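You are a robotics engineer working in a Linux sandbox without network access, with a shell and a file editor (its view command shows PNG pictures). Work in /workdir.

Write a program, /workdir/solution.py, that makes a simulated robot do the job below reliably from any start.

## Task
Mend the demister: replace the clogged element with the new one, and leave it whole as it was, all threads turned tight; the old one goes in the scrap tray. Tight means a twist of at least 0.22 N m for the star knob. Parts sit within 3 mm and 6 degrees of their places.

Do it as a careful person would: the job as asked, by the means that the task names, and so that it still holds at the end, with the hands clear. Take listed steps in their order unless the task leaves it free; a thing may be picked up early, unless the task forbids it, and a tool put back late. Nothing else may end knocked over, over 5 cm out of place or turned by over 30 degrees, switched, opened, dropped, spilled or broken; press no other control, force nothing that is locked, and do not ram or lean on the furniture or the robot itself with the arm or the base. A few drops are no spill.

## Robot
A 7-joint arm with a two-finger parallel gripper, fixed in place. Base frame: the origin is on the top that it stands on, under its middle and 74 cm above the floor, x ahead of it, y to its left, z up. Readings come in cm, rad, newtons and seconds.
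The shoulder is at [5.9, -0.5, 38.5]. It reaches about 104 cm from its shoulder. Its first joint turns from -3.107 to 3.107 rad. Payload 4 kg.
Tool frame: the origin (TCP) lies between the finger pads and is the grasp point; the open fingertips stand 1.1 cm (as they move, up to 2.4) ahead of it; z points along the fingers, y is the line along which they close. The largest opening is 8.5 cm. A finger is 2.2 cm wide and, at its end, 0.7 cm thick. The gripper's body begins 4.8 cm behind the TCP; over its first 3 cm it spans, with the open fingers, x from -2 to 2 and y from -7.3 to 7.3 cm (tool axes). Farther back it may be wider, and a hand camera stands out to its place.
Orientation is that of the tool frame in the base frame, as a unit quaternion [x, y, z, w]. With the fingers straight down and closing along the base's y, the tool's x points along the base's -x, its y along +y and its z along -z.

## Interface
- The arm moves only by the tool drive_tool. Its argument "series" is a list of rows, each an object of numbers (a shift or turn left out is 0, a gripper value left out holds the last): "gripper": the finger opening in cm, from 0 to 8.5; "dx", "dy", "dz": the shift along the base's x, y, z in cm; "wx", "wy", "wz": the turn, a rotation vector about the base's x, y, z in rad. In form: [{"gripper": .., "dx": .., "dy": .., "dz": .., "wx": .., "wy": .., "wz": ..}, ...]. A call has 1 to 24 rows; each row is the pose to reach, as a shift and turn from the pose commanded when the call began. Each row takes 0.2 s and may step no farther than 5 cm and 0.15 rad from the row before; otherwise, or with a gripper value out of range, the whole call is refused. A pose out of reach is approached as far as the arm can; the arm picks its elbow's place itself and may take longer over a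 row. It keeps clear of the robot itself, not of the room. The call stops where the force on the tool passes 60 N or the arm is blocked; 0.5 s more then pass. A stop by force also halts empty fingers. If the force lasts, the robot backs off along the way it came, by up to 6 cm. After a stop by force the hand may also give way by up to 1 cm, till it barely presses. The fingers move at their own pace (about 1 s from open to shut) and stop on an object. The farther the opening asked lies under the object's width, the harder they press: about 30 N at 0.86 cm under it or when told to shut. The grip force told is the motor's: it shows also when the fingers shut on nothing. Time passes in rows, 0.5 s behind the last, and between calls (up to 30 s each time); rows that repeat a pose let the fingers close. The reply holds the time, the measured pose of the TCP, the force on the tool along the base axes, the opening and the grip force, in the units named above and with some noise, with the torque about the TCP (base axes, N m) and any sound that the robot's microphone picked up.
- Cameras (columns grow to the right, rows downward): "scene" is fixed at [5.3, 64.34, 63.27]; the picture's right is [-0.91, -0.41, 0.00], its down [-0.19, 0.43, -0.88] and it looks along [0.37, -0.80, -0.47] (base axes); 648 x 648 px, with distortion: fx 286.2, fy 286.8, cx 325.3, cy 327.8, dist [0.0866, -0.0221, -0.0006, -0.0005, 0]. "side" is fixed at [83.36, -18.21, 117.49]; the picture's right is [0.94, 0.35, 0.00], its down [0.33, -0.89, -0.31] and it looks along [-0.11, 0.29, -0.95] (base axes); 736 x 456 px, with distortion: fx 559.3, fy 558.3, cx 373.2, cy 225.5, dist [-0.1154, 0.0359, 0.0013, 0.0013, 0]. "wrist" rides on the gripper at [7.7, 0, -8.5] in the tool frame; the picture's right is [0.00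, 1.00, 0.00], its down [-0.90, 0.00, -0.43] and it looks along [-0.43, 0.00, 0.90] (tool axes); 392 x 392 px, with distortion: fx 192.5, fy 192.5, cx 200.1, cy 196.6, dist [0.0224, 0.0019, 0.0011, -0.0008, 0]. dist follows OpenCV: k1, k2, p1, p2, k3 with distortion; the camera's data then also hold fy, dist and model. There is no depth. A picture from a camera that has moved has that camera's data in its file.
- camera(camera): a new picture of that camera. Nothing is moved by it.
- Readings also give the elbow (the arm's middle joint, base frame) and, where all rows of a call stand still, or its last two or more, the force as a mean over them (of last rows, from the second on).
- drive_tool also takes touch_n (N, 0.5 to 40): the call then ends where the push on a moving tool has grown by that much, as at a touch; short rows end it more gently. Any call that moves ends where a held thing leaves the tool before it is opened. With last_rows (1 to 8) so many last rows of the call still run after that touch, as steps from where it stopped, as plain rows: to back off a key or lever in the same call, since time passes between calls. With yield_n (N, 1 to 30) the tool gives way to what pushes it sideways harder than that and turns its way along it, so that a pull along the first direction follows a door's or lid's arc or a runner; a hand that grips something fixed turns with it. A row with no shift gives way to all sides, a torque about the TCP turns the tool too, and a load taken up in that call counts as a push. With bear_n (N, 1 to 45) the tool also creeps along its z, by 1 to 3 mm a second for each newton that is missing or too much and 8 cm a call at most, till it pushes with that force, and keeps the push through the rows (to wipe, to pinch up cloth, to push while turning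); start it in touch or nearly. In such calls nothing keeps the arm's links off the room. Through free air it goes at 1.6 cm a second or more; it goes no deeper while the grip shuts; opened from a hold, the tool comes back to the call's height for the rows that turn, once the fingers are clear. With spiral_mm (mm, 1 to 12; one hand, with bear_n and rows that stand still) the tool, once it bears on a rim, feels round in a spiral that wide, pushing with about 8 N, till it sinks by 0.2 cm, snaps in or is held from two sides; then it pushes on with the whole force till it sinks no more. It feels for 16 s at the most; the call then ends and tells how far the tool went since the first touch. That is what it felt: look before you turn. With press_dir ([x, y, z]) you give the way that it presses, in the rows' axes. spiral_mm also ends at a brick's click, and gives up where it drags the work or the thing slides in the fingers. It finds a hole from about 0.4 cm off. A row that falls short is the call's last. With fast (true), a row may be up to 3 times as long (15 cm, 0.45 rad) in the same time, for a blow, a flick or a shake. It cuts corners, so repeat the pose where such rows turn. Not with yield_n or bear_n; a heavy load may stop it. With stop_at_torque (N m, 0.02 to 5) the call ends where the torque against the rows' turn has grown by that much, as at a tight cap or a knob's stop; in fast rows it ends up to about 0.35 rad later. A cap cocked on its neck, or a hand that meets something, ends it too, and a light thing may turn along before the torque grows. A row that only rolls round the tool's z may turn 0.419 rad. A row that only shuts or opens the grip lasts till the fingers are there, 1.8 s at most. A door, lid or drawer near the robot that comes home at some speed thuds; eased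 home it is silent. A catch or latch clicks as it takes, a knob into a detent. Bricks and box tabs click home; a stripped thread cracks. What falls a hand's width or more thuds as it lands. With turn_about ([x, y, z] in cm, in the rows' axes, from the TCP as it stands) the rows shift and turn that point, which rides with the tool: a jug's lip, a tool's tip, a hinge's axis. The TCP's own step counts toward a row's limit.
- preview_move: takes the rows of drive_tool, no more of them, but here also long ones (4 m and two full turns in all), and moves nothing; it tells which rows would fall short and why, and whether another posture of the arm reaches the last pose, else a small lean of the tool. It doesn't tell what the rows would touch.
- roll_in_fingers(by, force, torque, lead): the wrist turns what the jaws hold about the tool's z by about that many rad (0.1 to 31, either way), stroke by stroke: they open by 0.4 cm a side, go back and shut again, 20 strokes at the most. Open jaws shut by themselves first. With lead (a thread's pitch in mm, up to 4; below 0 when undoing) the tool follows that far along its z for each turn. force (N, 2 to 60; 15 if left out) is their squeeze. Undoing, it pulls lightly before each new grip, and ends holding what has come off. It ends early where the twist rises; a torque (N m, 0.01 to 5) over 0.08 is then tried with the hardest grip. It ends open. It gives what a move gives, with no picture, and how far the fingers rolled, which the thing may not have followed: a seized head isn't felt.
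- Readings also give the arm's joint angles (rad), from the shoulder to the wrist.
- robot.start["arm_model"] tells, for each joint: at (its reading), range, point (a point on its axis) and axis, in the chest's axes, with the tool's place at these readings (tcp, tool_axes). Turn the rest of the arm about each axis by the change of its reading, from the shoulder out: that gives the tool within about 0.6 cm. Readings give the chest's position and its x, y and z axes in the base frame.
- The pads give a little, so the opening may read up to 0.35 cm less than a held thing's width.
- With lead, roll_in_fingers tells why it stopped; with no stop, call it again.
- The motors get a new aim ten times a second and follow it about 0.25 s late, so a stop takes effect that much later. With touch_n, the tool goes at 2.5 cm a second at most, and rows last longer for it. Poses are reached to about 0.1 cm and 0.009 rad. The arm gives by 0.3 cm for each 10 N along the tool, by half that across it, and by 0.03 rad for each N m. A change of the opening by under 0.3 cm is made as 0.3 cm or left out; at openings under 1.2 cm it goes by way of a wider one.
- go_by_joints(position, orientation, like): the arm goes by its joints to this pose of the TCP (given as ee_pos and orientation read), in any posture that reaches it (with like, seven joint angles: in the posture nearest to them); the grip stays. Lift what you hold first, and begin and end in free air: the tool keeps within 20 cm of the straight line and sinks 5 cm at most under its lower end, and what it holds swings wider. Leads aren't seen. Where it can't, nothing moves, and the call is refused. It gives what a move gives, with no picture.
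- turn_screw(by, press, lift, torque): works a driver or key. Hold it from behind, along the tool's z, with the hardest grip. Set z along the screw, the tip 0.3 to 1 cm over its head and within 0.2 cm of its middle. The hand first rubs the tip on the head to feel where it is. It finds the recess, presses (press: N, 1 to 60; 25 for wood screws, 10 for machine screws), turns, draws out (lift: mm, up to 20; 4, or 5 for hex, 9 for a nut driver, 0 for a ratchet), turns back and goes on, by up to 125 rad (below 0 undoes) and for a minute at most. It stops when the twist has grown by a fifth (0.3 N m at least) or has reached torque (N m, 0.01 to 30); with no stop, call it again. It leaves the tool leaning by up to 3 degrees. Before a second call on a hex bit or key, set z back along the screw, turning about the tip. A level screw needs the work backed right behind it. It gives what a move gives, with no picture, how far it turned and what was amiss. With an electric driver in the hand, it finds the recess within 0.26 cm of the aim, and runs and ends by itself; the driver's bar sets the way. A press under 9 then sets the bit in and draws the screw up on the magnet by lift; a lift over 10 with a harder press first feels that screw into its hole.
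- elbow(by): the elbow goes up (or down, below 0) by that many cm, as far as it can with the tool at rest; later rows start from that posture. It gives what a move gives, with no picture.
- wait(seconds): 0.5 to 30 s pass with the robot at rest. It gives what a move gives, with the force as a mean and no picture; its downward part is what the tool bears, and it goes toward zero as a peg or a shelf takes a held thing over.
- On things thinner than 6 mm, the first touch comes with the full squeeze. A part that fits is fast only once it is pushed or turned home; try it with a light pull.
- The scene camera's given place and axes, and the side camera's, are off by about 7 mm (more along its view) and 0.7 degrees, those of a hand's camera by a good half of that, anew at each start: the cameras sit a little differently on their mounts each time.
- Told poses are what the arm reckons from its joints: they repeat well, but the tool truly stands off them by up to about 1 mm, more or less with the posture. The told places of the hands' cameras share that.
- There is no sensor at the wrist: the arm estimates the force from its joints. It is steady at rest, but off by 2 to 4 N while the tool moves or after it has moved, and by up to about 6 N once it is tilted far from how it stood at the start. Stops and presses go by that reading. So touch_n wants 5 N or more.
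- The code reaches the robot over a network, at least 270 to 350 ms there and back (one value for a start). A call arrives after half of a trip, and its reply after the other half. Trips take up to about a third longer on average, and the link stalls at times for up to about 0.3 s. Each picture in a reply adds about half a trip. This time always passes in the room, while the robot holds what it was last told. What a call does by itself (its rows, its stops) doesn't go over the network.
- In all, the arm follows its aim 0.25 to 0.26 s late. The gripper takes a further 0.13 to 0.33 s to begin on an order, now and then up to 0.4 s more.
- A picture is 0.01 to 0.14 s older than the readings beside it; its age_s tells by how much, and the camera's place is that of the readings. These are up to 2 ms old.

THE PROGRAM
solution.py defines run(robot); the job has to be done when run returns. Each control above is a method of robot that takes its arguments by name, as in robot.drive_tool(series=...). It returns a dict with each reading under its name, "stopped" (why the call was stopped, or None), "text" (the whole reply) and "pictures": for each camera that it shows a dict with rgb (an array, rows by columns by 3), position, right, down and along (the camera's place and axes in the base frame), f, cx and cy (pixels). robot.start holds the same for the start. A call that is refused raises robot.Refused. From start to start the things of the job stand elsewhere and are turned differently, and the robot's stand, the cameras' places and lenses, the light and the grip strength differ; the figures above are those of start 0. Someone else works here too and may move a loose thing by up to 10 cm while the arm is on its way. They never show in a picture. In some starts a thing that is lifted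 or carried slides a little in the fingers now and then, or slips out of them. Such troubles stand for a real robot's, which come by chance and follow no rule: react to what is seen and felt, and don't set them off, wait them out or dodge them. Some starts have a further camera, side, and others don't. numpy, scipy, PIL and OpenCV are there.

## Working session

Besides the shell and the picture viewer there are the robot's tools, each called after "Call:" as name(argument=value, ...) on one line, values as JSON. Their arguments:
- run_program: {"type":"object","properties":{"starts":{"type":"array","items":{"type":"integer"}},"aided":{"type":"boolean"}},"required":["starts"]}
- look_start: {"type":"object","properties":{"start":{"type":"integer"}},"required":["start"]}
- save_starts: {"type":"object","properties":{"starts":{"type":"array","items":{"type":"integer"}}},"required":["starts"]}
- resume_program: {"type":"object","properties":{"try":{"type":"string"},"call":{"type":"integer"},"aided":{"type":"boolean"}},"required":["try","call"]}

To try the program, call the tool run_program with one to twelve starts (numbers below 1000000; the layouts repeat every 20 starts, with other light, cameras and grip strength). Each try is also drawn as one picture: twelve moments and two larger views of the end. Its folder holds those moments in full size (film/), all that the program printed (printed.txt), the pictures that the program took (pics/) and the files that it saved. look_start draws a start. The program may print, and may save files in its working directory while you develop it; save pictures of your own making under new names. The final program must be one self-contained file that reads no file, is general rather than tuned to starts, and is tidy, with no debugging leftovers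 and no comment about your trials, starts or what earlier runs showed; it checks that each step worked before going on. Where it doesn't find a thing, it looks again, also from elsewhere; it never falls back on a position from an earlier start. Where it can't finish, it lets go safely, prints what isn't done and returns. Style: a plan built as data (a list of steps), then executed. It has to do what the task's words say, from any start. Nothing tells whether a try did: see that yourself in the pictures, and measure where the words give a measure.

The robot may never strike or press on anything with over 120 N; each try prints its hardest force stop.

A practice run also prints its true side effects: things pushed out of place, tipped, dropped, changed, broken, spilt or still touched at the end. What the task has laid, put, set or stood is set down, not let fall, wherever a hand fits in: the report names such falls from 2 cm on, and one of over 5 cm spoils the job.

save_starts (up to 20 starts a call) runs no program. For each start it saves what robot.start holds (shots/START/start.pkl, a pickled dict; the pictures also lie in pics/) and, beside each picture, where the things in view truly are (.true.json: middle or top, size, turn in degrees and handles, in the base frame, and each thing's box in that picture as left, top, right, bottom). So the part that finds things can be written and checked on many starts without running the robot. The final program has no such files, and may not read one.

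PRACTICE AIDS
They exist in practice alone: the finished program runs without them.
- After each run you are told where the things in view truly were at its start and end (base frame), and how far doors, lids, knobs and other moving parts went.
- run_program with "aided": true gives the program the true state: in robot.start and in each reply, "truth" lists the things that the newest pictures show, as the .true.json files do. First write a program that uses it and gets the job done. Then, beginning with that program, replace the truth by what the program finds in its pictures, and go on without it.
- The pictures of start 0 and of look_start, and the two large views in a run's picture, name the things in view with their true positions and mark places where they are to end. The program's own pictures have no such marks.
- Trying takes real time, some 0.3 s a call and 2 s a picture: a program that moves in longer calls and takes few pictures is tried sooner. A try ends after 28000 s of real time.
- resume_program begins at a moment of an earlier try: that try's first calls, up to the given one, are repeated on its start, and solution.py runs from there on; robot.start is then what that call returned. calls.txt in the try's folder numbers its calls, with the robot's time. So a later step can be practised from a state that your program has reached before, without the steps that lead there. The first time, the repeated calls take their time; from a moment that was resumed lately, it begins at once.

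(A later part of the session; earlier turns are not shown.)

```bash
cd /workdir/dev; ls; cat build.sh tr.sh; wc -l p*.py tail_dev.py; cat p1_head.py
```

```text
build.sh
cal.pkl
cal0.py
ds.py
e1.py
e2.py
e3.py
e4.py
e5.py
e6.py
mont.py
p1_head.py
p2_view.py
p3_fit.py
p4_world.py
p5_arm.py
p6_job.py
t1.py
t10.py
t11.py
t12.py
t13.py
t2.py
t3.py
t4.py
t5.py
t6.py
t7.py
t8.py
t9.py
tail_dev.py
tr.sh
vis.py
xlib.py
#!/bin/bash
cd /workdir/dev; cat p1_head.py p2_view.py p3_fit.py p4_world.py p5_arm.py p6_job.py "$@" > ../solution.py; python3 -m pyflakes ../solution.py 2>/dev/null; python3 -m py_compile ../solution.py; wc -l ../solution.py
#!/bin/bash
# tr.sh run from to [all]
f=$(ls -d /workdir/runs/*$1 | tail -1)/trace.txt
awk -v a=$2 -v b=$3 '$1>=a && $1<=b' $f | { if [ -z "$4" ]; then grep -v -e '  drive' -e ' look ' -e ' fit (' -e ' fit_rect'; else cat; fi; } | sed 's/  */ /g' | cut -c1-230
  212 p1_head.py
  179 p2_view.py
  163 p3_fit.py
  254 p4_world.py
   77 p5_arm.py
  465 p6_job.py
   56 tail_dev.py
 1406 total
"""Mend the demister: strip it, scrap the clogged element and rebuild it round the new one.

Lengths are in cm and angles in rad, in the base frame unless said otherwise.

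A part's pose is the place of its middle followed by a rotation vector. A hand pose is
[x, y, z, yaw, lean]: the TCP, the heading of the side that carries the camera, and how far the
wrist leans toward that side. The fingers close along a level line in every hand pose.
"""
from dataclasses import dataclass
from functools import cached_property, lru_cache
from itertools import product

import cv2
import numpy as np
from scipy import ndimage
from scipy.optimize import least_squares
from scipy.spatial.transform import Rotation, Slerp


class Mishap(Exception):
    """Something did not go as planned; the step is begun again from what can be seen."""


# ---------------------------------------------------------------- the things of the job

@dataclass(frozen=True, eq=False)
class Part:
    """A round part, described from its foot up."""
    name: str
    colour: str
    body: tuple        # stacked cylinders: (radius, bottom, top)
    bores: tuple       # rims of holes: (radius, height)
    rests: tuple       # tilts at which it can lie on a flat top, in degrees
    pinches: tuple     # heights at which the pads can take it; the first is that of the upright grip
    hold: float        # height of the TCP over its foot in the upright grip
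    entry: float       # height of its foot where its close fit in the demister begins
    seat: float        # height of its foot in the demister
    halfway: float = 0.0   # tilt at which it is put down on its way back from upside down
    lobes: int = 0

    @property
    def height(self):
        return self.body[-1][2]

    @property
    def radius(self):
        return max(radius for radius, _, _ in self.body)

    def width_at(self, height):
        return next(2 * radius for radius, _, top in self.body if height <= top)

    def rest_height(self, tilt):
        """Height of its middle over the top that it lies on."""
        return np.max([r * abs(np.sin(tilt)) - (z - self.height / 2) * np.cos(tilt)
                       for r, bottom, top in self.body for z in (bottom, top)], 0)


KNOB = Part("star knob", "dark", ((1.05, 0, 1.6), (2.1, 1.6, 2.6)), ((0.45, 0),), (0, 55, 90, 180),
            pinches=(2.1,), hold=2.55, entry=15.6, seat=14.3, halfway=1.4, lobes=8)
HOOD = Part("hood", "yellow", ((2.96, 0, 8.1), (1.56, 8.1, 9.7)), ((0.47, 9.7),), (0, 90, 180),
            pinches=(5.5, 3.0), hold=6.7, entry=7.5, seat=4.6, halfway=1.57)
DISC = Part("baffle disc", "pale", ((2.28, 0, 0.42), (1.06, 0.42, 1.6)), ((0.45, 0), (0.45, 1.6)), (0, 133, 180),
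            pinches=(1.1, 0.2), hold=2.85, entry=15.6, seat=10.6, halfway=1.22)
OLD, NEW = (Part(name, colour, ((2.3, 0, 6.0),), ((0.95, 0), (0.95, 6.0)), (0, 90),
                 pinches=(4.0, 3.0), hold=6.45, entry=6.0, seat=4.6)
            for name, colour in (("clogged element", "brown"), ("new element", "pale")))

LOBE_DEPTH = 0.26
VENTS, VENT_RING, VENT_HEIGHT = 12, 2.237, 12.8       # the dark squares on the mounted hood
STUD_RADIUS, STUD_TOP, THREAD_PITCH_MM = 0.4, 15.6, 1.25
CUP_RADIUS, CUP_TOP = 3.6, 5.2
PLATE_SIZE, PLATE_TOP = (13.0, 10.0), 0.6
PIPE_SIZE, PIPE_TOP = (13.0, 3.6), 4.3
TRAY_SIZE, TRAY_RIM, TRAY_FLOOR = (15.0, 12.0), 4.0, 0.4
TIGHTENING_TORQUE = 0.4                                # N m; the job asks for 0.22 at least

SHOULDER = np.array([6.0, 0.0, 38.5])
UPPER_ARM, FOREARM, WRIST_TO_TCP = 42.1, 31.4, 31.0

MAP_HALF = 110           # maps have a cell for each square cm, this far each way from the robot
CELLS = np.moveaxis(np.mgrid[-MAP_HALF:MAP_HALF + 1, -MAP_HALF:MAP_HALF + 1], 0, -1).astype(float)


# ---------------------------------------------------------------- geometry

def wrap(angle):
    return (angle + np.pi) % (2 * np.pi) - np.pi


def bearing(angle):
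    """Level unit vectors [x, y] with these headings."""
    return np.stack([np.cos(angle), np.sin(angle)], -1)


def apart(first, second):
    """Level distance between points."""
    return np.linalg.norm(np.asarray(first)[..., :2] - np.asarray(second)[..., :2], axis=-1)


def azimuth(points):
    """Heading of points as seen from the shoulder."""
    return np.arctan2(points[..., 1] - SHOULDER[1], points[..., 0] - SHOULDER[0])


def ring(radius, z, count):
    angles = np.arange(count) * 2 * np.pi / count
    return np.c_[np.reshape(radius, (-1, 1)) * bearing(angles), np.full(count, z)]


def slab(place, size, top):
    """The corners of a box that stands on the bench at place [x, y, yaw]."""
    along, across = bearing(place[2]) * size[0] / 2, bearing(place[2] + np.pi / 2) * size[1] / 2
    return np.array([[*(place[:2] + a * along + b * across), z] for a, b, z in product((-1, 1), (-1, 1), (0, top))])


def axes_of(pose):
    return Rotation.from_rotvec(np.array(pose[..., 3:])).as_matrix()


def tilt_of(pose):
    return np.arccos(np.clip(axes_of(pose)[..., 2, 2], -1, 1))


def foot_of(part, pose):
    """Height of the part's lowest point."""
    return pose[..., 2] - part.rest_height(tilt_of(pose))


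def placed(points, pose):
    """Points of a part's own frame in the base frame, for one pose or for many."""
    return points @ np.swapaxes(axes_of(pose), -1, -2) + pose[..., None, :3]


def resting(part, xy, floor=0.0, tilt=0.0, heading=0.0):
    """The pose of a part that rests at the height floor, its top leaning by tilt toward heading."""
    turn = Rotation.from_euler("ZY", [heading, tilt]).as_rotvec()
    return np.r_[xy[:2], floor + part.rest_height(tilt), turn]


def hulls(part, pose, margin=0.0):
    """For each cylinder of the part in this pose, points that span it."""
    half = part.height / 2
    return [placed(np.r_[ring(r + margin, bottom - half - margin, 20), ring(r + margin, top - half + margin, 20)], pose)
            for r, bottom, top in part.body]


def within(part, pose, points, margin):
    """Which points lie in the part, or less than margin outside it."""
    local = (points - pose[:3]) @ axes_of(pose)
    out, up = np.hypot(local[..., 0], local[..., 1]), local[..., 2] + part.height / 2
    return np.any([(out < r + margin) & (up > bottom - margin) & (up < top + margin)
                   for r, bottom, top in part.body], 0)


def hand_axes(hands):
    angles = np.stack([hands[..., 3], hands[..., 4], np.full(hands.shape[:-1], np.pi)], -1)
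    return Rotation.from_euler("ZYX", angles).as_matrix()


def carried(points, hands):
    """Points of the tool frame in the base frame, for one hand pose or for many."""
    return points @ np.swapaxes(hand_axes(hands), -1, -2) + hands[..., None, :3]


def fingertip(gap):
    """How far the fingertips stand ahead of the TCP at this opening."""
    return 2.4 - 1.3 * (np.clip(gap, 0, 8.5) / 8.5) ** 2.4


def hand_boxes(gap):
    """The hand as boxes (x range, y range, z range) in the tool frame, nearest the tips first."""
    tip, half = fingertip(gap), gap / 2
    finger = [((-1.1, 1.1), (half, half + 0.8), (tip - 1.8, tip)),
              ((-1.1, 1.1), (half, half + 1.4), (tip - 3.7, tip - 1.8)),
              ((-1.4, 1.4), (half, half + 2.2), (tip - 5.0, tip - 3.7)),
              ((-1.9, 1.9), (half, max(half + 3.0, 5.6)), (-10.0, tip - 5.0))]
    mirrored = [(x, (-y[1], -y[0]), z) for x, y, z in finger]
    return finger + mirrored + [
        ((-2.0, 2.0), (-4.5, 4.5), (-7.8, -4.8)),         # palm
        ((-3.8, 3.8), (-3.8, 3.8), (-14.0, -7.8)),        # body
        ((-5.7, -3.5), (-2.0, 2.0), (-12.5, -7.8)),       # connector
        ((3.8, 10.2), (-1.5, 1.5), (-12.0, -7.9)),        # camera and bracket
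        ((3.0, 9.5), (-4.6, 4.6), (-17.0, -13.0)),        # wrist housing
        ((-4.3, 4.3), (-4.3, 4.3), (-34.0, -14.0))]       # wrist


def box_points(box, spacing):
    """Points on the faces of a box."""
    ticks = [np.linspace(lo, hi, int(np.ceil((hi - lo) / spacing)) + 1) for lo, hi in box]
    points = np.stack(np.meshgrid(*ticks, indexing="ij"), -1).reshape(-1, 3)
    return points[(points == points.min(0)).any(1) | (points == points.max(0)).any(1)]


@lru_cache(None)
def hand_points(gap):
    """Points on the hand in the tool frame, closer together toward the tips."""
    return np.concatenate([box_points(box, 1.2 if box[2][1] > -5 else 2.5) for box in hand_boxes(gap)])


def strain(hands):
    """How awkward these hand poses are for the arm; infinite where it cannot take them."""
    fingers = hand_axes(hands)[..., 2]
    wrist = hands[..., :3] - WRIST_TO_TCP * fingers - SHOULDER
    span, out = np.linalg.norm(wrist, axis=-1), np.hypot(wrist[..., 0], wrist[..., 1])
    bend = np.arccos(np.clip((FOREARM ** 2 + span ** 2 - UPPER_ARM ** 2) / (2 * FOREARM * span), -1, 1))
    slope = np.arctan2(wrist[..., 2], out) - bend
    forearm = np.concatenate([wrist[..., :2] * (np.cos(slope) / out)[..., None], np.sin(slope)[..., None]], -1)
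    kink = np.arccos(np.clip((forearm * fingers).sum(-1), -1, 1))
    twist = abs(hands[..., 3] - azimuth(hands))
    possible = (span < 71.5) & (out > 22) & (apart(hands, SHOULDER) > 21) & (twist < 2.6) & (kink < 1.95)
    cost = 0.3 * np.maximum(span - 66, 0) + 0.2 * twist ** 2 + 10 * np.maximum(0.35 - kink, 0) * abs(hands[..., 4])
    return np.where(possible, cost, np.inf)
```

```bash
cd /workdir/dev; cat p2_view.py p3_fit.py
```

```text
# ---------------------------------------------------------------- pictures

def ramp(value, zero, one):
    return np.clip((value - zero) / (one - zero), 0, 1).astype(np.float32)


def lookup(image, pixels):
    """Bilinear samples of an image at pixels [..., 2]; zero outside it."""
    grid = np.asarray(pixels, np.float32).reshape(-1, pixels.shape[-2], 2)
    values = cv2.remap(image, grid, None, cv2.INTER_LINEAR, borderValue=0)
    return values.reshape(pixels.shape[:-1] + image.shape[2:])


class View:
    """A picture with its camera. mount is the camera's shift and turn from its told place."""

    def __init__(self, picture, mount=np.zeros(6), tint=None, hand=None):
        self.picture, self.tint, self.hand = picture, tint, hand
        self.rgb = np.asarray(picture["rgb"], np.float32)
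        self.focal = np.array([picture["f"], picture.get("fy", picture["f"])], float)
        self.middle = np.array([picture["cx"], picture["cy"]], float)
        self.dist = np.asarray(picture.get("dist", np.zeros(5)), float)
        self.set_mount(mount)

    def set_mount(self, mount):
        told = np.array([self.picture[key] for key in ("right", "down", "along")], float).T
        self.eye = np.asarray(self.picture["position"], float) + told @ mount[:3]
        self.axes = told @ Rotation.from_rotvec(mount[3:]).as_matrix()

    def project(self, points):
        local = (points - self.eye) @ self.axes
        depth = np.maximum(local[..., 2], 1e-3)
        x, y = (np.clip(local[..., i] / depth, -1.5, 1.5) for i in (0, 1))
        k1, k2, p1, p2, k3 = self.dist
        r2 = np.minimum(x * x + y * y, 2.6)
        gain = 1 + r2 * (k1 + r2 * (k2 + r2 * k3))
        bent = np.stack([x * gain + 2 * p1 * x * y + p2 * (r2 + 2 * x * x),
                         y * gain + 2 * p2 * x * y + p1 * (r2 + 2 * y * y)], -1)
        return np.where(local[..., 2:] > 0, bent * self.focal + self.middle, -1000.0)

    def on_level(self, pixels, z):
        """Where the rays through these pixels meet the height z."""
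        flat = (np.asarray(pixels, float).reshape(-1, 1, 2) - self.middle) / self.focal
        flat = cv2.undistortPoints(flat, np.eye(3), self.dist).reshape(-1, 2)
        rays = np.c_[flat, np.ones(len(flat))] @ self.axes.T
        return self.eye + rays * ((z - self.eye[2]) / np.minimum(rays[:, 2:], -1e-3))

    def cover(self, solids):
        """Mask of the pixels that these convex sets of points cover."""
        mask = np.zeros(self.rgb.shape[:2], np.uint8)
        for points in solids:
            points = points[(points - self.eye) @ self.axes[:, 2] > 0.5]
            if len(points) > 2:
                outline = cv2.convexHull(np.round(self.project(points) * 8).astype(np.int32))
                cv2.fillConvexPoly(mask, outline, 1, shift=3)
        return mask > 0

    @cached_property
    def unblocked(self):
        """Mask of the pixels that the robot's own fingers leave free."""
        if self.hand is None:
            return np.ones(self.rgb.shape[:2], bool)
        position, axes, gap = self.hand
        return ~self.cover([box_points(box, 1.0) @ axes.T + position for box in hand_boxes(gap)[:9]])

    def from_above(self, image, z):
        """An image's values at the cells of the map, taken at the height z; zero where they don't show."""
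        points = np.dstack([CELLS, np.full(CELLS.shape[:2], z)])
        return lookup((image * self.unblocked).astype(np.float32), self.project(points))

    @cached_property
    def tones(self):
        """Per pixel: the logs of green over red, of green over blue, and of the brightness."""
        smooth = cv2.GaussianBlur(self.rgb, (0, 0), 0.9) + 4
        red, green, blue = np.moveaxis(np.log(smooth), 2, 0)
        return np.stack([green - red, green - blue, np.log(smooth.mean(2))], -1)

    @cached_property
    def colours(self):
        """How well each pixel fits each colour, 0 to 1, judged against the tint of the bench."""
        tint = (0.05, 0.05) if self.tint is None else self.tint
        redness, warmth = tint[0] - self.tones[..., 0], self.tones[..., 1] - tint[1]
        steady = cv2.GaussianBlur(redness, (0, 0), 1.0)
        greenish = (steady < 0.02) & (abs(warmth) < 0.1) & self.unblocked
        bench_light = np.median(self.tones[..., 2][greenish]) if greenish.any() else np.log(130)
        light = self.tones[..., 2] - bench_light
        grey = ramp(redness, 0.2, 0.13) * ramp(abs(warmth), 0.25, 0.15)
        not_green = ramp(steady, 0.015, 0.04)
        return {
            "yellow": ramp(warmth, 0.25, 0.5) * ramp(redness - 0.2 * warmth, 0.2, 0.1),
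            "red": ramp(redness, 0.25, 0.4) * ramp(warmth, 0.3, 0.15),
            "brown": ramp(redness - 0.2 * warmth, 0.09, 0.13) * ramp(warmth - 0.25 * redness, -0.03, 0.02),
            "dark": grey * np.maximum(not_green * ramp(light, -0.05, -0.25), ramp(light, -0.9, -1.3)),
            "pale": grey * not_green * ramp(light, -1.2, -0.6),
            "bench": ramp(steady, 0.035, 0.02) * ramp(abs(warmth), 0.16, 0.1) * ramp(light, -1.3, -0.9),
        }

    @cached_property
    def slopes(self):
        """The structure tensor (xx, xy, yy) of the colours, relative to the usual brightness."""
        smooth = cv2.GaussianBlur(self.rgb, (0, 0), 0.8) / np.median(self.rgb[self.unblocked])
        dx, dy = (cv2.Scharr(smooth, cv2.CV_32F, *order) / 32 for order in ((1, 0), (0, 1)))
        return np.stack([(dx * dx).mean(2), (dx * dy).mean(2), (dy * dy).mean(2)], -1)


def blobs(mask, least):
    """The connected patches of a mask that have at least so many pixels, as (column, row) lists."""
    labels, _ = ndimage.label(mask)
    for index, box in enumerate(ndimage.find_objects(labels), 1):
        rows, columns = np.nonzero(labels[box] == index)
        if len(rows) >= least:
            yield np.c_[columns + box[1].start, rows + box[0].start]


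# ---------------------------------------------------------------- the demister's axis

def hood_sightings(view):
    """Where the yellow patches of a picture would stand if they were the hood, and how well they fit it."""
    found = []
    yellow = ndimage.binary_closing(view.colours["yellow"] > 0.5, iterations=2)
    for pixels in blobs(ndimage.binary_fill_holes(yellow) & view.unblocked, 25):
        xy = view.on_level(pixels.mean(0), HOOD.seat + 4.5)[0, :2]
        if 22 < np.hypot(*xy) < 100:
            shape = view.cover(hulls(HOOD, resting(HOOD, xy, HOOD.seat)))
            shared = shape[pixels[:, 1], pixels[:, 0]].sum()
            found.append((xy, shared / (shape.sum() + len(pixels) - shared)))
    return found


def vent_pixels(view, axis):
    """The middles of the hood's vents that show whole in a picture."""
    yellow = view.colours["yellow"] > 0.5
    red = view.rgb[..., 0]
    near = view.cover([ring(VENT_RING + 1.5, VENT_HEIGHT, 24) + [*axis, 0]])
    if (near & yellow).sum() < 50:
        return np.zeros((0, 2))
    scale = view.focal[0] / np.linalg.norm(view.eye - [*axis, VENT_HEIGHT])
    size = 2 * int(0.45 * scale) + 3
    smooth = cv2.GaussianBlur(red, (0, 0), 0.6)
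    paint = cv2.morphologyEx(smooth, cv2.MORPH_CLOSE, np.ones((size, size), np.uint8))
    darkness = 1 - smooth / np.maximum(paint, 1)
    found = []
    for pixels in blobs((darkness > 0.3) & near, 0.08 * scale ** 2):
        patch = np.zeros(red.shape, bool)
        patch[pixels[:, 1], pixels[:, 0]] = True
        grown = ndimage.binary_dilation(patch)
        border = ndimage.binary_dilation(grown) & ~grown
        if len(pixels) < 0.5 * scale ** 2 and yellow[border].mean() > 0.8:
            found.append(ndimage.center_of_mass(ramp(darkness, 0.2, 0.5) * grown)[::-1])
    return np.reshape(found, (-1, 2))


def calibrate(views, axis):
    """The hand camera's mount and the demister's axis from views of the vents; None if they disagree."""
    seen = [(view, vent_pixels(view, axis)) for view in views]
    seen = [(view, pixels) for view, pixels in seen if len(pixels) >= 2]
    if len(seen) < 3:
        return None

    def offsets(guess):
        for view, _ in seen:
            view.set_mount(guess[:6])
        points = np.concatenate([view.on_level(pixels, VENT_HEIGHT) for view, pixels in seen])
        return points[:, 0] - guess[6] + 1j * (points[:, 1] - guess[7])

    def misfit(guess, spacing):
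        vents = offsets(guess)
        round_about = wrap(VENTS * (np.angle(vents) - guess[8])) / VENTS * VENT_RING
        return np.r_[abs(vents) - VENT_RING, spacing * round_about, guess[:3] / 50, guess[3:6] * 1.3]

    guess = np.r_[np.zeros(6), axis, 0.0]
    guess = least_squares(misfit, guess, args=(0,), loss="soft_l1", f_scale=0.05).x
    guess[8] = np.angle(np.exp(1j * VENTS * np.angle(offsets(guess))).sum()) / VENTS
    fit = least_squares(misfit, guess, args=(1,), loss="soft_l1", f_scale=0.02)
    if np.median(abs(misfit(fit.x, 1)[:-6])) > 0.04:
        return None
    return fit.x[:6], fit.x[6:8]




# ---------------------------------------------------------------- where a part lies

def lobed(part, radius, count):
    """Radii round a cylinder of the part: the wide ones of a lobed part are scalloped."""
    depth = LOBE_DEPTH if part.lobes and radius > part.radius / 1.5 else 0.0
    return radius - depth * abs(np.sin(np.arange(count) * np.pi * part.lobes / count))


@lru_cache(None)
def rims(part):
    """The part's circular edges as short segments (starts, ends), about its middle."""
    circles = [(r, z) for r, bottom, top in part.body for z in (bottom, top)] + list(part.bores)
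    counts = [16 if r < 1.2 else 48 if part.lobes else 32 for r, _ in circles]
    starts = [ring(lobed(part, r, n), z - part.height / 2, n) for (r, z), n in zip(circles, counts)]
    return np.concatenate(starts), np.concatenate([np.roll(points, 1, 0) for points in starts])


def flanks(part, eyes):
    """The part's straight outlines as seen from these eyes, as segments (starts, ends)."""
    toward, distance = np.arctan2(eyes[:, 1:2], eyes[:, :1]), np.hypot(eyes[:, :1], eyes[:, 1:2])
    starts, ends = [], []
    for r, bottom, top in part.body:
        if top - bottom > 0.8 and (r < part.radius or not part.lobes):
            sides = r * bearing(toward + np.arccos(r / np.maximum(distance, r)) * [-1, 1])
            levels = np.linspace(bottom, top, int(top - bottom) + 2) - part.height / 2
            points = [np.concatenate([sides, np.full((len(eyes), 2, 1), z)], 2) for z in levels]
            starts, ends = starts + points[:-1], ends + points[1:]
    return np.concatenate(starts, 1), np.concatenate(ends, 1)


@lru_cache(None)
def skin(part, margin):
    """Points that lie this far outside the part's sides and ends; inside if below 0."""
    points = []
    for r, bottom, top in part.body:
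        grow = max(margin, (bottom - top) / 2)
        levels = np.linspace(bottom - grow, top + grow, int((top - bottom) / 2) + 2) - part.height / 2
        radius = lobed(part, r, 16).mean() + margin
        points += [ring(radius, z, 16) for z in levels] + [ring(radius * 0.6, levels[0], 5)]
    return np.concatenate(points)


def pierced(part, points, eyes, nearest):
    """Whether the lines from points to eyes run through the part, from that share of the way on."""
    rays = eyes[:, None] - points
    x, y, dx, dy = points[..., 0], points[..., 1], rays[..., 0], rays[..., 1]
    closest = -(x * dx + y * dy) / (dx * dx + dy * dy + 1e-9)
    hit = np.zeros(closest.shape, bool)
    for r, bottom, top in part.body:
        low, high = ((z - part.height / 2 - points[..., 2]) / (rays[..., 2] + 1e-9)
                     for z in (bottom + 0.02, top - 0.02))
        first, last = np.maximum(np.minimum(low, high), nearest), np.maximum(low, high)
        share = np.minimum(np.maximum(closest, first), last)
        hit |= (first < last) & (np.hypot(x + share * dx, y + share * dy) < lobed(part, r, 16).mean() - 0.03)
    return hit


def likeness(part, poses, view, free):
    """For each pose: how well the picture's edges and its colours bear it out, and the share in view."""
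    axes = axes_of(poses)
    eyes = np.einsum("ni,nij->nj", view.eye - poses[:, :3], axes)

    def pixels(points):
        return view.project(points @ axes.transpose(0, 2, 1) + poses[:, None, :3])

    def mean(values, weights):
        return (values * weights).sum(1) / (weights.sum(1) + 1e-3)

    starts, ends = (np.concatenate([np.broadcast_to(rim, (len(poses),) + rim.shape), flank], 1)
                    for rim, flank in zip(rims(part), flanks(part, eyes)))
    first, second = pixels(starts), pixels(ends)
    dx, dy = np.moveaxis(second - first, 2, 0)
    length = np.hypot(dx, dy) + 1e-6
    xx, xy, yy = np.moveaxis(lookup(view.slopes, first), 2, 0)
    across = np.maximum(xx * dy * dy - 2 * xy * dx * dy + yy * dx * dx, 0) / length ** 2
    sharpness = across ** 0.25 - np.maximum(xx + yy - across, 0) ** 0.25 / 2
    visible = length * ~pierced(part, starts, eyes, 0.0)
    usual = (8 * part.radius + 2 * part.height) * view.focal[0] / np.maximum((poses[:, :3] - view.eye) @ view.axes[:, 2], 1)
    edges = mean(sharpness - 0.08, visible * lookup(free, first)) * np.minimum(visible.sum(1) / usual, 2.0) ** 0.7

    colour = view.colours[part.colour]
    inner, outer = pixels(skin(part, -0.25)), pixels(skin(part, 0.5))
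    shown = lookup(free, inner)
    beside = lookup(free, outer) * ~pierced(part, skin(part, 0.5), eyes, -9.0)
    return edges, mean(lookup(colour, inner), shown) - mean(lookup(colour, outer), beside), shown.mean(1)


class Evidence:
    """Views of one part, each with the mask of the pixels in which that part could show."""

    def __init__(self, part, views, hidden=()):
        self.part, self.views = part, views
        self.masks = [(view.unblocked & ~view.cover(hidden)).astype(np.float32) for view in views]

    def score(self, poses):
        """About 1 where the pictures show the part in that pose, under a half where they don't."""
        edges, colours, shown = np.moveaxis(
            [likeness(self.part, poses, view, mask) for view, mask in zip(self.views, self.masks)], 1, 0)
        sunk = np.maximum(-foot_of(self.part, poses) - 0.1, 0)
        return ((2.5 * edges + 0.5 * colours) * shown).sum(0) / np.maximum(shown.sum(0), 0.6 * len(shown)) - sunk

    def refine(self, pose, shift, turn=(0, 0, 0), rounds=14):
        """The best pose nearby and its score. shift and turn give the spread along and about x, y, z."""
        random = np.random.default_rng(0)
        spread = np.r_[shift, turn, 0.25 if self.part.lobes else 0.0]
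        middle, scatter = np.zeros(7), np.eye(7)

        def nudged(steps):
            steps = steps * spread
            turns = Rotation.from_rotvec(steps[:, 3:6]) * Rotation.from_rotvec(np.array(pose[3:])) \
                * Rotation.from_rotvec(steps[:, 6:] * [0, 0, 1])
            return np.c_[pose[:3] + steps[:, :3], turns.as_rotvec()]

        for _ in range(rounds):
            steps = random.multivariate_normal(middle, scatter, 70)
            merit = self.score(nudged(steps)) - 0.002 * (steps[:, :6] ** 2 * (spread[:6] > 0)).sum(1)
            best = steps[np.argsort(-merit)[:10]]
            scatter = 0.25 * scatter + 0.75 * (best - middle).T @ (best - middle) / len(best)
            middle = best.mean(0)
        found = nudged(middle[None])
        return found[0], self.score(found)[0]

    def best_of(self, poses):
        poses = np.array(poses)
        scores = self.score(poses)
        return poses[scores.argmax()], scores.max()

    def along(self, pose, rises):
        """The best pose straight over or under this one, and its score."""
        spins = np.arange(0, 2 * np.pi / self.part.lobes, 0.16) if self.part.lobes else [0.0]
        turns = [(Rotation.from_rotvec(np.array(pose[3:])) * Rotation.from_rotvec([0, 0, spin])).as_rotvec()
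                 for spin in spins]
        return self.best_of([np.r_[pose[:3] + [0, 0, rise], turn] for rise in rises for turn in turns])

    def spots(self, allowed, count):
        """The likeliest places, by colour alone, among the cells of the map that are allowed."""
        part, z = self.part, min(self.part.height / 2, self.part.radius)
        shown = sum(view.from_above(mask, z) for view, mask in zip(self.views, self.masks))
        colour = sum(view.from_above(view.colours[part.colour] * mask, z)
                     for view, mask in zip(self.views, self.masks)) / np.maximum(shown, 0.6 * len(self.views))
        merit = allowed * (ndimage.gaussian_filter(colour, part.radius / 2)
                           - 0.8 * ndimage.gaussian_filter(colour, part.radius * 1.8))
        peaks = (merit == ndimage.maximum_filter(merit, 5)) & (merit > 0.06)
        return CELLS[peaks][np.argsort(-merit[peaks])[:count]]

    def search(self, spots, floors):
        """Poses of the part at rest near these spots, with their scores, the best first."""
        part, tries = self.part, []
        steps = np.r_[[[0, 0]], ring(0.9, 0, 6)[:, :2]]
        for xy, tilt in product(spots, np.radians(part.rests)):
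            lying = abs(np.sin(tilt)) > 0.1
            for half in (0, np.pi) if lying else (0,):
                tries.append(self.best_of([resting(part, xy + step, on_map(floors, xy), tilt, half + heading)
                                           for heading in np.arange(8 if lying else 1) * np.pi / 8 for step in steps]))
        for keep, spread, rounds in ((14, (0.8, 0.8, 0), 7), (4, (0.2, 0.2, 0.15), 10)):
            tries = [self.refine(pose, spread, (0, 0, 0.2), rounds) for pose, _ in best_first(tries)[:keep]]
        return best_first(tries)


def best_first(fits):
    return sorted(fits, key=lambda fit: -fit[1])
```

```bash
cd /workdir/dev; cat p4_world.py p5_arm.py
```

```text
# ---------------------------------------------------------------- the map of the bench

def on_map(grid, points):
    """The values of a map under points."""
    index = np.clip(np.round(points[..., :2]).astype(int) + MAP_HALF, 0, 2 * MAP_HALF)
    return grid[index[..., 0], index[..., 1]]


def footprint(points):
    """Mask of the cells under a convex set of points."""
    mask = np.zeros(CELLS.shape[:2], np.uint8)
    cv2.fillConvexPoly(mask, cv2.convexHull(np.round((points[:, 1::-1] + MAP_HALF) * 8).astype(np.int32)), 1, shift=3)
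    return mask > 0


def disk(radius):
    return (apart(CELLS, [0, 0]) <= radius + 0.3)[(slice(MAP_HALF - radius, MAP_HALF + radius + 1),) * 2]


def widened(heights, radius):
    return cv2.dilate(heights, disk(radius).astype(np.uint8))


def fit_rectangle(votes, size):
    """The place [x, y, yaw] of the rectangle that gathers most of a map's votes, and their mean in it."""
    offsets = CELLS[(slice(MAP_HALF - 11, MAP_HALF + 12),) * 2]
    fits = []
    for yaw in np.arange(0, np.pi, np.pi / 45):
        kernel = ramp(abs(offsets @ bearing(yaw)) - size[0] / 2, 0.5, -0.5) \
            * ramp(abs(offsets @ bearing(yaw + np.pi / 2)) - size[1] / 2, 0.5, -0.5)
        gathered = cv2.filter2D(votes.astype(np.float32), -1, kernel / kernel.sum())
        fits.append((np.r_[CELLS.reshape(-1, 2)[gathered.argmax()], yaw], gathered.max()))
    return best_first(fits)[0]


class World:
    """What is known of the bench and of the things on it."""

    UNKNOWN_HEIGHT = 28.0      # taken for whatever is neither bare bench nor a thing of the job

    def __init__(self):
        self.axis = None       # [x, y] of the stud
        self.plate = None      # [x, y, yaw] of the demister's base plate
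        self.tray = None       # [x, y, yaw]
        self.poses = {}        # of the parts whose places are known
        self.last_seen = {}    # [x, y] of the parts, to begin a search at
        self.open = np.zeros(CELLS.shape[:2], bool)        # nothing unknown stood here when it was first seen
        self.doubtful = np.zeros(CELLS.shape[:2], bool)    # something unknown showed here lately

    def note(self, part, pose):
        self.poses[part], self.last_seen[part] = pose, pose[:2]

    def forget(self, part, near=None):
        self.poses.pop(part, None)
        if near is not None:
            self.last_seen[part] = near[:2]

    def on_stud(self, part, pose):
        return apart(pose, self.axis) < 1.5 and foot_of(part, pose) > CUP_TOP - 1.5

    def tray_cells(self, inset):
        if self.tray is None:
            return np.zeros(CELLS.shape[:2], bool)
        offsets = CELLS - self.tray[:2]
        return (abs(offsets @ bearing(self.tray[2])) < TRAY_SIZE[0] / 2 - inset) \
            & (abs(offsets @ bearing(self.tray[2] + np.pi / 2)) < TRAY_SIZE[1] / 2 - inset)

    def floors(self):
        """Map of the heights at which a loose part would rest."""
        return PLATE_TOP * footprint(slab(self.plate, PLATE_SIZE, 0)) + TRAY_FLOOR * self.tray_cells(0)

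    def demister(self):
        """Convex solids of what is fixed in the demister; the pipe is taken to stand out both ways."""
        return [slab(self.plate, PLATE_SIZE, 2 * PLATE_TOP), slab(self.plate, PIPE_SIZE, PIPE_TOP)] + [
            np.r_[ring(radius, 0, 16), ring(radius, top, 16)] + [*self.axis, 0]
            for radius, top in ((CUP_RADIUS, CUP_TOP), (STUD_RADIUS, STUD_TOP))]

    def parts(self, without=None, margin=0.0):
        return [hull for part, pose in self.poses.items() if part is not without for hull in hulls(part, pose, margin)]

    def heights(self, without=None):
        """Map of how high things stand."""
        unknown = ndimage.binary_opening(~self.open, disk(1))
        heights = self.UNKNOWN_HEIGHT * unknown
        if self.plate is not None:
            heights = np.maximum(heights, np.where(self.tray_cells(1.0), TRAY_FLOOR, TRAY_RIM * self.tray_cells(-0.3)))
            for solid in self.demister() + self.parts(without):
                heights = np.maximum(heights, footprint(solid) * solid[:, 2].max())
        return heights.astype(np.float32)

    def absorb(self, view):
        """Take in where a view shows bare bench, and where it shows something that is not known."""
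        low = [slab(self.plate, np.add(PLATE_SIZE, 2), PIPE_TOP)]
        low += [slab(self.tray, np.add(TRAY_SIZE, 3), TRAY_RIM)] if self.tray is not None else []
        low += [hull for part, pose in self.poses.items() if not self.on_stud(part, pose) for hull in hulls(part, pose, 0.8)]
        known = view.cover(low)
        bare = view.from_above(np.maximum(view.colours["bench"], known), 0) > 0.5
        strange = view.from_above((view.colours["bench"] < 0.5) & ~known
                                  & ~view.cover(self.demister() + self.parts(margin=0.8)), 0) > 0.5
        self.doubtful = self.open & (self.doubtful & ~bare | ndimage.binary_opening(strange, disk(2)))
        self.open |= bare

    def find_plate(self, views):
        bare = np.max([view.from_above(view.colours["bench"], PLATE_TOP) for view in views], 0)
        place, _ = fit_rectangle((1 - 2 * bare) * (apart(CELLS, self.axis) < 8.5), PLATE_SIZE)
        self.plate = np.r_[self.axis, place[2]]

    def find_tray(self, views, hidden=()):
        """Whether the views show enough of the tray to place it."""
        red = shown = 0
        for view in views:
            free = ~view.cover(hidden)
            red += view.from_above(np.maximum(view.colours["red"], view.colours["brown"]) * free, TRAY_RIM - 1)
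            shown += view.from_above(free, TRAY_RIM - 1)
        place, share = fit_rectangle((2 * red - shown) / np.maximum(shown, 1), TRAY_SIZE)
        if share > 0.45:
            self.tray = place
        return share > 0.45

    def may_hold_parts(self):
        """Mask of the cells where a loose part could lie: the bench, with its small islands."""
        return ndimage.binary_closing(self.open, disk(6)) & (apart(CELLS, self.axis) > CUP_RADIUS)


# ---------------------------------------------------------------- planning the hand's poses

def crowding(hands, gap, heights):
    """How much the hand is in the way of things, or near them, in each pose."""
    points = carried(hand_points(gap), hands)
    cost = 0.0
    for radius, weight in ((0, 4.0), (1, 1.5), (2, 0.5), (4, 0.15)):
        depth = np.clip(on_map(widened(heights, radius), points) - points[..., 2], 0, 2)
        cost += weight * (depth.max(-1) + 20 * depth.mean(-1))
    return cost


def route(start, goal, points, heights, margin):
    """Hand poses from over start to over goal, as low as keeps these tool points clear of everything."""
    ends = np.array([[apart(hand, SHOULDER), azimuth(hand), hand[3] - azimuth(hand), hand[4]] for hand in (start, goal)])
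    count = int(max(abs(ends[1] - ends[0]) @ [1, ends[:, 0].max(), 10, 15] / 1.5, 1)) + 1
    shares = np.linspace(0, 1, count)
    skyline, routes = widened(heights, 3), []
    for bulge in (0, -6, 6, -12, 12) if apart(start, goal) > 10 else (0,):
        reach, heading, twist, lean = (ends[0] + shares[:, None] * (ends[1] - ends[0])).T
        hands = np.c_[SHOULDER[:2] + (reach + bulge * np.sin(np.pi * shares))[:, None] * bearing(heading),
                      np.zeros(count), heading + twist, lean]
        swept = carried(points, hands)
        least = ndimage.maximum_filter1d((on_map(skyline, swept) - swept[..., 2]).max(1) + margin, 3)
        hands[:, 2] = np.minimum(np.maximum.accumulate(least), np.maximum.accumulate(least[::-1])[::-1])
        routes.append((hands, -hands[:, 2].mean() - 0.3 * abs(bulge) - 30 * np.isinf(strain(hands)).mean()))
    return best_first(routes)[0][0]


@dataclass
class Grip:
    """A way to take a part, and the lean at which the hand is to put it down again."""
    hand: np.ndarray
    width: float
    final_lean: float = 0.0
    upright: bool = False

    @property
    def opening(self):
        return min(self.width + 2.6, 8.5)


def facing(xy, yaws):
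    """These headings as yaws that the wrist can reach at a place."""
    return azimuth(xy) + wrap(yaws - azimuth(xy))


TWISTS = np.linspace(-2.4, 2.4, 17)


def upright_grips(part, pose):
    """Grips from straight above on a part that stands, with their costs."""
    tcp = placed(np.array([[0, 0, part.hold - part.height / 2]]), pose)[0]
    return [(Grip(np.r_[tcp, azimuth(tcp) + twist, 0], part.width_at(part.pinches[0]), upright=True), 0.0)
            for twist in TWISTS]


def leaning_grips(part, pose, righting):
    """Grips with the hand leaning in the plane in which the part leans, with their costs.

    The hand rights the part by changing its lean between taking it and putting it down.
    """
    top, tilt = axes_of(pose)[:, 2], tilt_of(pose)
    if np.sin(tilt) < 0.09:
        ways = list(product(azimuth(pose) + TWISTS, (1, -1) if tilt > 1 else (1,)))
    else:
        ways = list(zip(facing(pose, np.arctan2(top[1], top[0]) + np.array([0, np.pi])), (1, -1)))
    aims = [(tilt, 25.0 if righting and tilt > 0.1 else 0.0)]
    if righting and tilt > 0.1:
        aims.append((part.halfway if tilt > 2.1 else 0.0, 0.0))
    grips = []
    for (yaw, side), pinch in product(ways, part.pinches):
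        width = part.width_at(pinch)
        shut = hand_points(width + 0.4)
        leans, depths = (grid.ravel() for grid in np.meshgrid(np.arange(-13, 14) * 0.087, [2.2, 1.5, 1.0, 0.6]))
        hands = np.c_[np.zeros((len(leans), 3)), np.full(len(leans), yaw), leans]
        hands[:, :3] = pose[:3] + top * (pinch - part.height / 2) \
            - hand_axes(hands)[..., 2] * (fingertip(width) - depths)[:, None]
        points = carried(shut, hands)
        clear = (points[..., 2].min(1) > 0.15) & ~np.any(
            [within(part, pose, points + [0, 0, rise], 0.15).any(1) for rise in (0, 1.5)], 0)
        ahead, over = (points[..., :2] - pose[:2]) @ bearing(yaw), points[..., 2] - pose[2]
        for aim, cost in aims:
            turn = side * (aim - tilt)
            lowest = (over * np.cos(turn) - ahead * np.sin(turn)).min(1) + part.rest_height(aim)
            for hand, depth in zip(*(values[clear & (lowest > 0.15) & (abs(leans + turn) < 1.2)]
                                     for values in (hands, depths))):
                grips.append((Grip(hand, width, hand[4] + turn),
                              cost + 6 + 3 * (hand[4] ** 2 + (hand[4] + turn) ** 2) + (2.2 - depth) ** 2))
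    return grips


def plan_grip(world, part, pose, righting=True):
    """The best grip on a part in this pose."""
    grips = upright_grips(part, pose) if tilt_of(pose) < 0.1 else []
    if not (grips and world.on_stud(part, pose)):
        grips += leaning_grips(part, pose, righting)
        if part in (OLD, NEW) and tilt_of(pose) > 1:       # both ends of an element are alike
            flipped = Rotation.from_rotvec(np.array(pose[3:])) * Rotation.from_rotvec([np.pi, 0, 0])
            grips += leaning_grips(part, np.r_[pose[:3], flipped.as_rotvec()], righting)
    hands = np.reshape([grip.hand for grip, _ in grips], (-1, 5))
    if len(hands):
        costs = [cost for _, cost in grips] + np.maximum(strain(hands), strain(hands + [0, 0, 7, 0, 0]))
        heights = world.heights(without=part)
        for opening in {grip.opening for grip, _ in grips}:
            chosen = np.isfinite(costs) & [grip.opening == opening for grip, _ in grips]
            if chosen.any():
                costs[chosen] += crowding(hands[chosen], opening, heights)
        if np.isfinite(costs.min()):
            return grips[costs.argmin()][0]
    raise Mishap(f"the {part.name} lies where the hand cannot take it")


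def parking_spots(world, origin):
    """Free places on the bench, near the demister and near origin, with their costs."""
    room = ndimage.distance_transform_edt((world.heights() == 0) & ~world.doubtful)
    reach = apart(CELLS, SHOULDER)
    costs = 0.1 * (apart(CELLS, origin) + apart(CELLS, world.axis)) + 0.15 * np.maximum(12 - room, 0) ** 2 \
        + 0.5 * np.maximum(abs(reach - 51) - 12, 0)
    chosen = (room > 4) & (costs == ndimage.minimum_filter(costs, 3)) & (reach < 69)
    order = np.argsort(costs[chosen])[:12]
    return CELLS[chosen][order], costs[chosen][order]


def tray_spots(world):
    """Places in the tray that keep an element off its walls, with their costs."""
    spots = CELLS[world.tray_cells(4.0)]
    return spots, 0.5 * apart(spots, world.tray)


# ---------------------------------------------------------------- the arm

class Arm:
    """The robot's controls, in terms of hand poses."""

    def __init__(self, robot):
        self.robot = robot
        self.read(robot.start)

    def read(self, reply):
        self.position, self.turn = np.array(reply["ee_pos"], float), Rotation.from_quat(reply["orientation"])
        self.gap, self.push = reply["finger_gap"], reply["wrist_force"][2]
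        yaw, lean, _ = self.turn.as_euler("ZYX")
        wound = azimuth(self.position) + reply["joint angles"][6]
        self.hand = np.r_[self.position, wound + wrap(yaw - wound), lean]

    def call(self, control, **arguments):
        """Work a control of the robot; returns why it stopped, or an empty text."""
        try:
            reply = getattr(self.robot, control)(**arguments)
        except self.robot.Refused as refusal:
            raise Mishap(f"the robot refused a move: {refusal}") from None
        self.read(reply)
        stopped = reply["stopped"] or ""
        if "left the tool" in stopped:
            raise Mishap("it slipped out of the fingers")
        return stopped

    def row(self, position, turn):
        shift = np.r_[position - self.position, (turn * self.turn.inv()).as_rotvec()]
        return dict(zip(("dx", "dy", "dz", "wx", "wy", "wz"), shift.tolist()))

    def follow(self, hands, pace):
        """Pass through hand poses at pace cm a row, and come to rest at the last."""
        hands = np.reshape(hands, (-1, 5))
        positions = np.r_[[self.position], hands[:, :3]]
        turns = Rotation.from_matrix(np.r_[[self.turn.as_matrix()], hand_axes(hands)])
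        spans = np.maximum(np.linalg.norm(np.diff(positions, axis=0), axis=1) / pace,
                           (turns[1:] * turns[:-1].inv()).magnitude() / 0.11)
        times = np.r_[0, np.cumsum(spans + 1e-6)]
        ticks = np.linspace(0, times[-1], int(times[-1]) + 2)[1:]
        stops = list(zip(np.array([np.interp(ticks, times, values) for values in positions.T]).T,
                         Slerp(times, turns)(ticks)))
        for first in range(0, len(stops), 22):
            stretch = stops[first:first + 22]
            rows = [self.row(*stop) for stop in stretch]
            stopped = self.call("drive_tool", series=rows + rows[-1:] * 2)
            left = np.array(list(self.row(*stretch[-1]).values()))
            if stopped or np.linalg.norm(left[:3]) > 0.8 or np.linalg.norm(left[3:]) > 0.035:
                raise Mishap(f"the arm did not get where it was sent ({stopped or 'out of reach'})")

    def settle(self, hand):
        """Make up for the last fractions of a millimetre to a hand pose."""
        for _ in range(3):
            row = self.row(hand[:3], Rotation.from_matrix(hand_axes(hand)))
            if np.hypot(row["dx"], row["dy"]) < 0.035 and abs(row["dz"]) < 0.1:
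                return
            self.call("drive_tool", series=[{key: 0.8 * value for key, value in row.items()}] * 3)

    def rise(self, by, pace=2.0):
        self.follow(self.hand + [0, 0, by, 0, 0], pace)

    def feel_down(self, z, force=6.0):
        """Go straight down to the height z; returns whether a touch ended it."""
        for _ in range(6):
            drop = min(self.position[2] - z, 8.0)
            if drop < 0.12:
                break
            rows = [{"dz": -step} for step in np.linspace(0, drop, int(drop / 0.35) + 2)[1:].tolist()]
            if self.call("drive_tool", series=rows, touch_n=force):
                return True
        return False

    def set_gap(self, gap):
        self.call("drive_tool", series=[{"gripper": float(gap)}])
```

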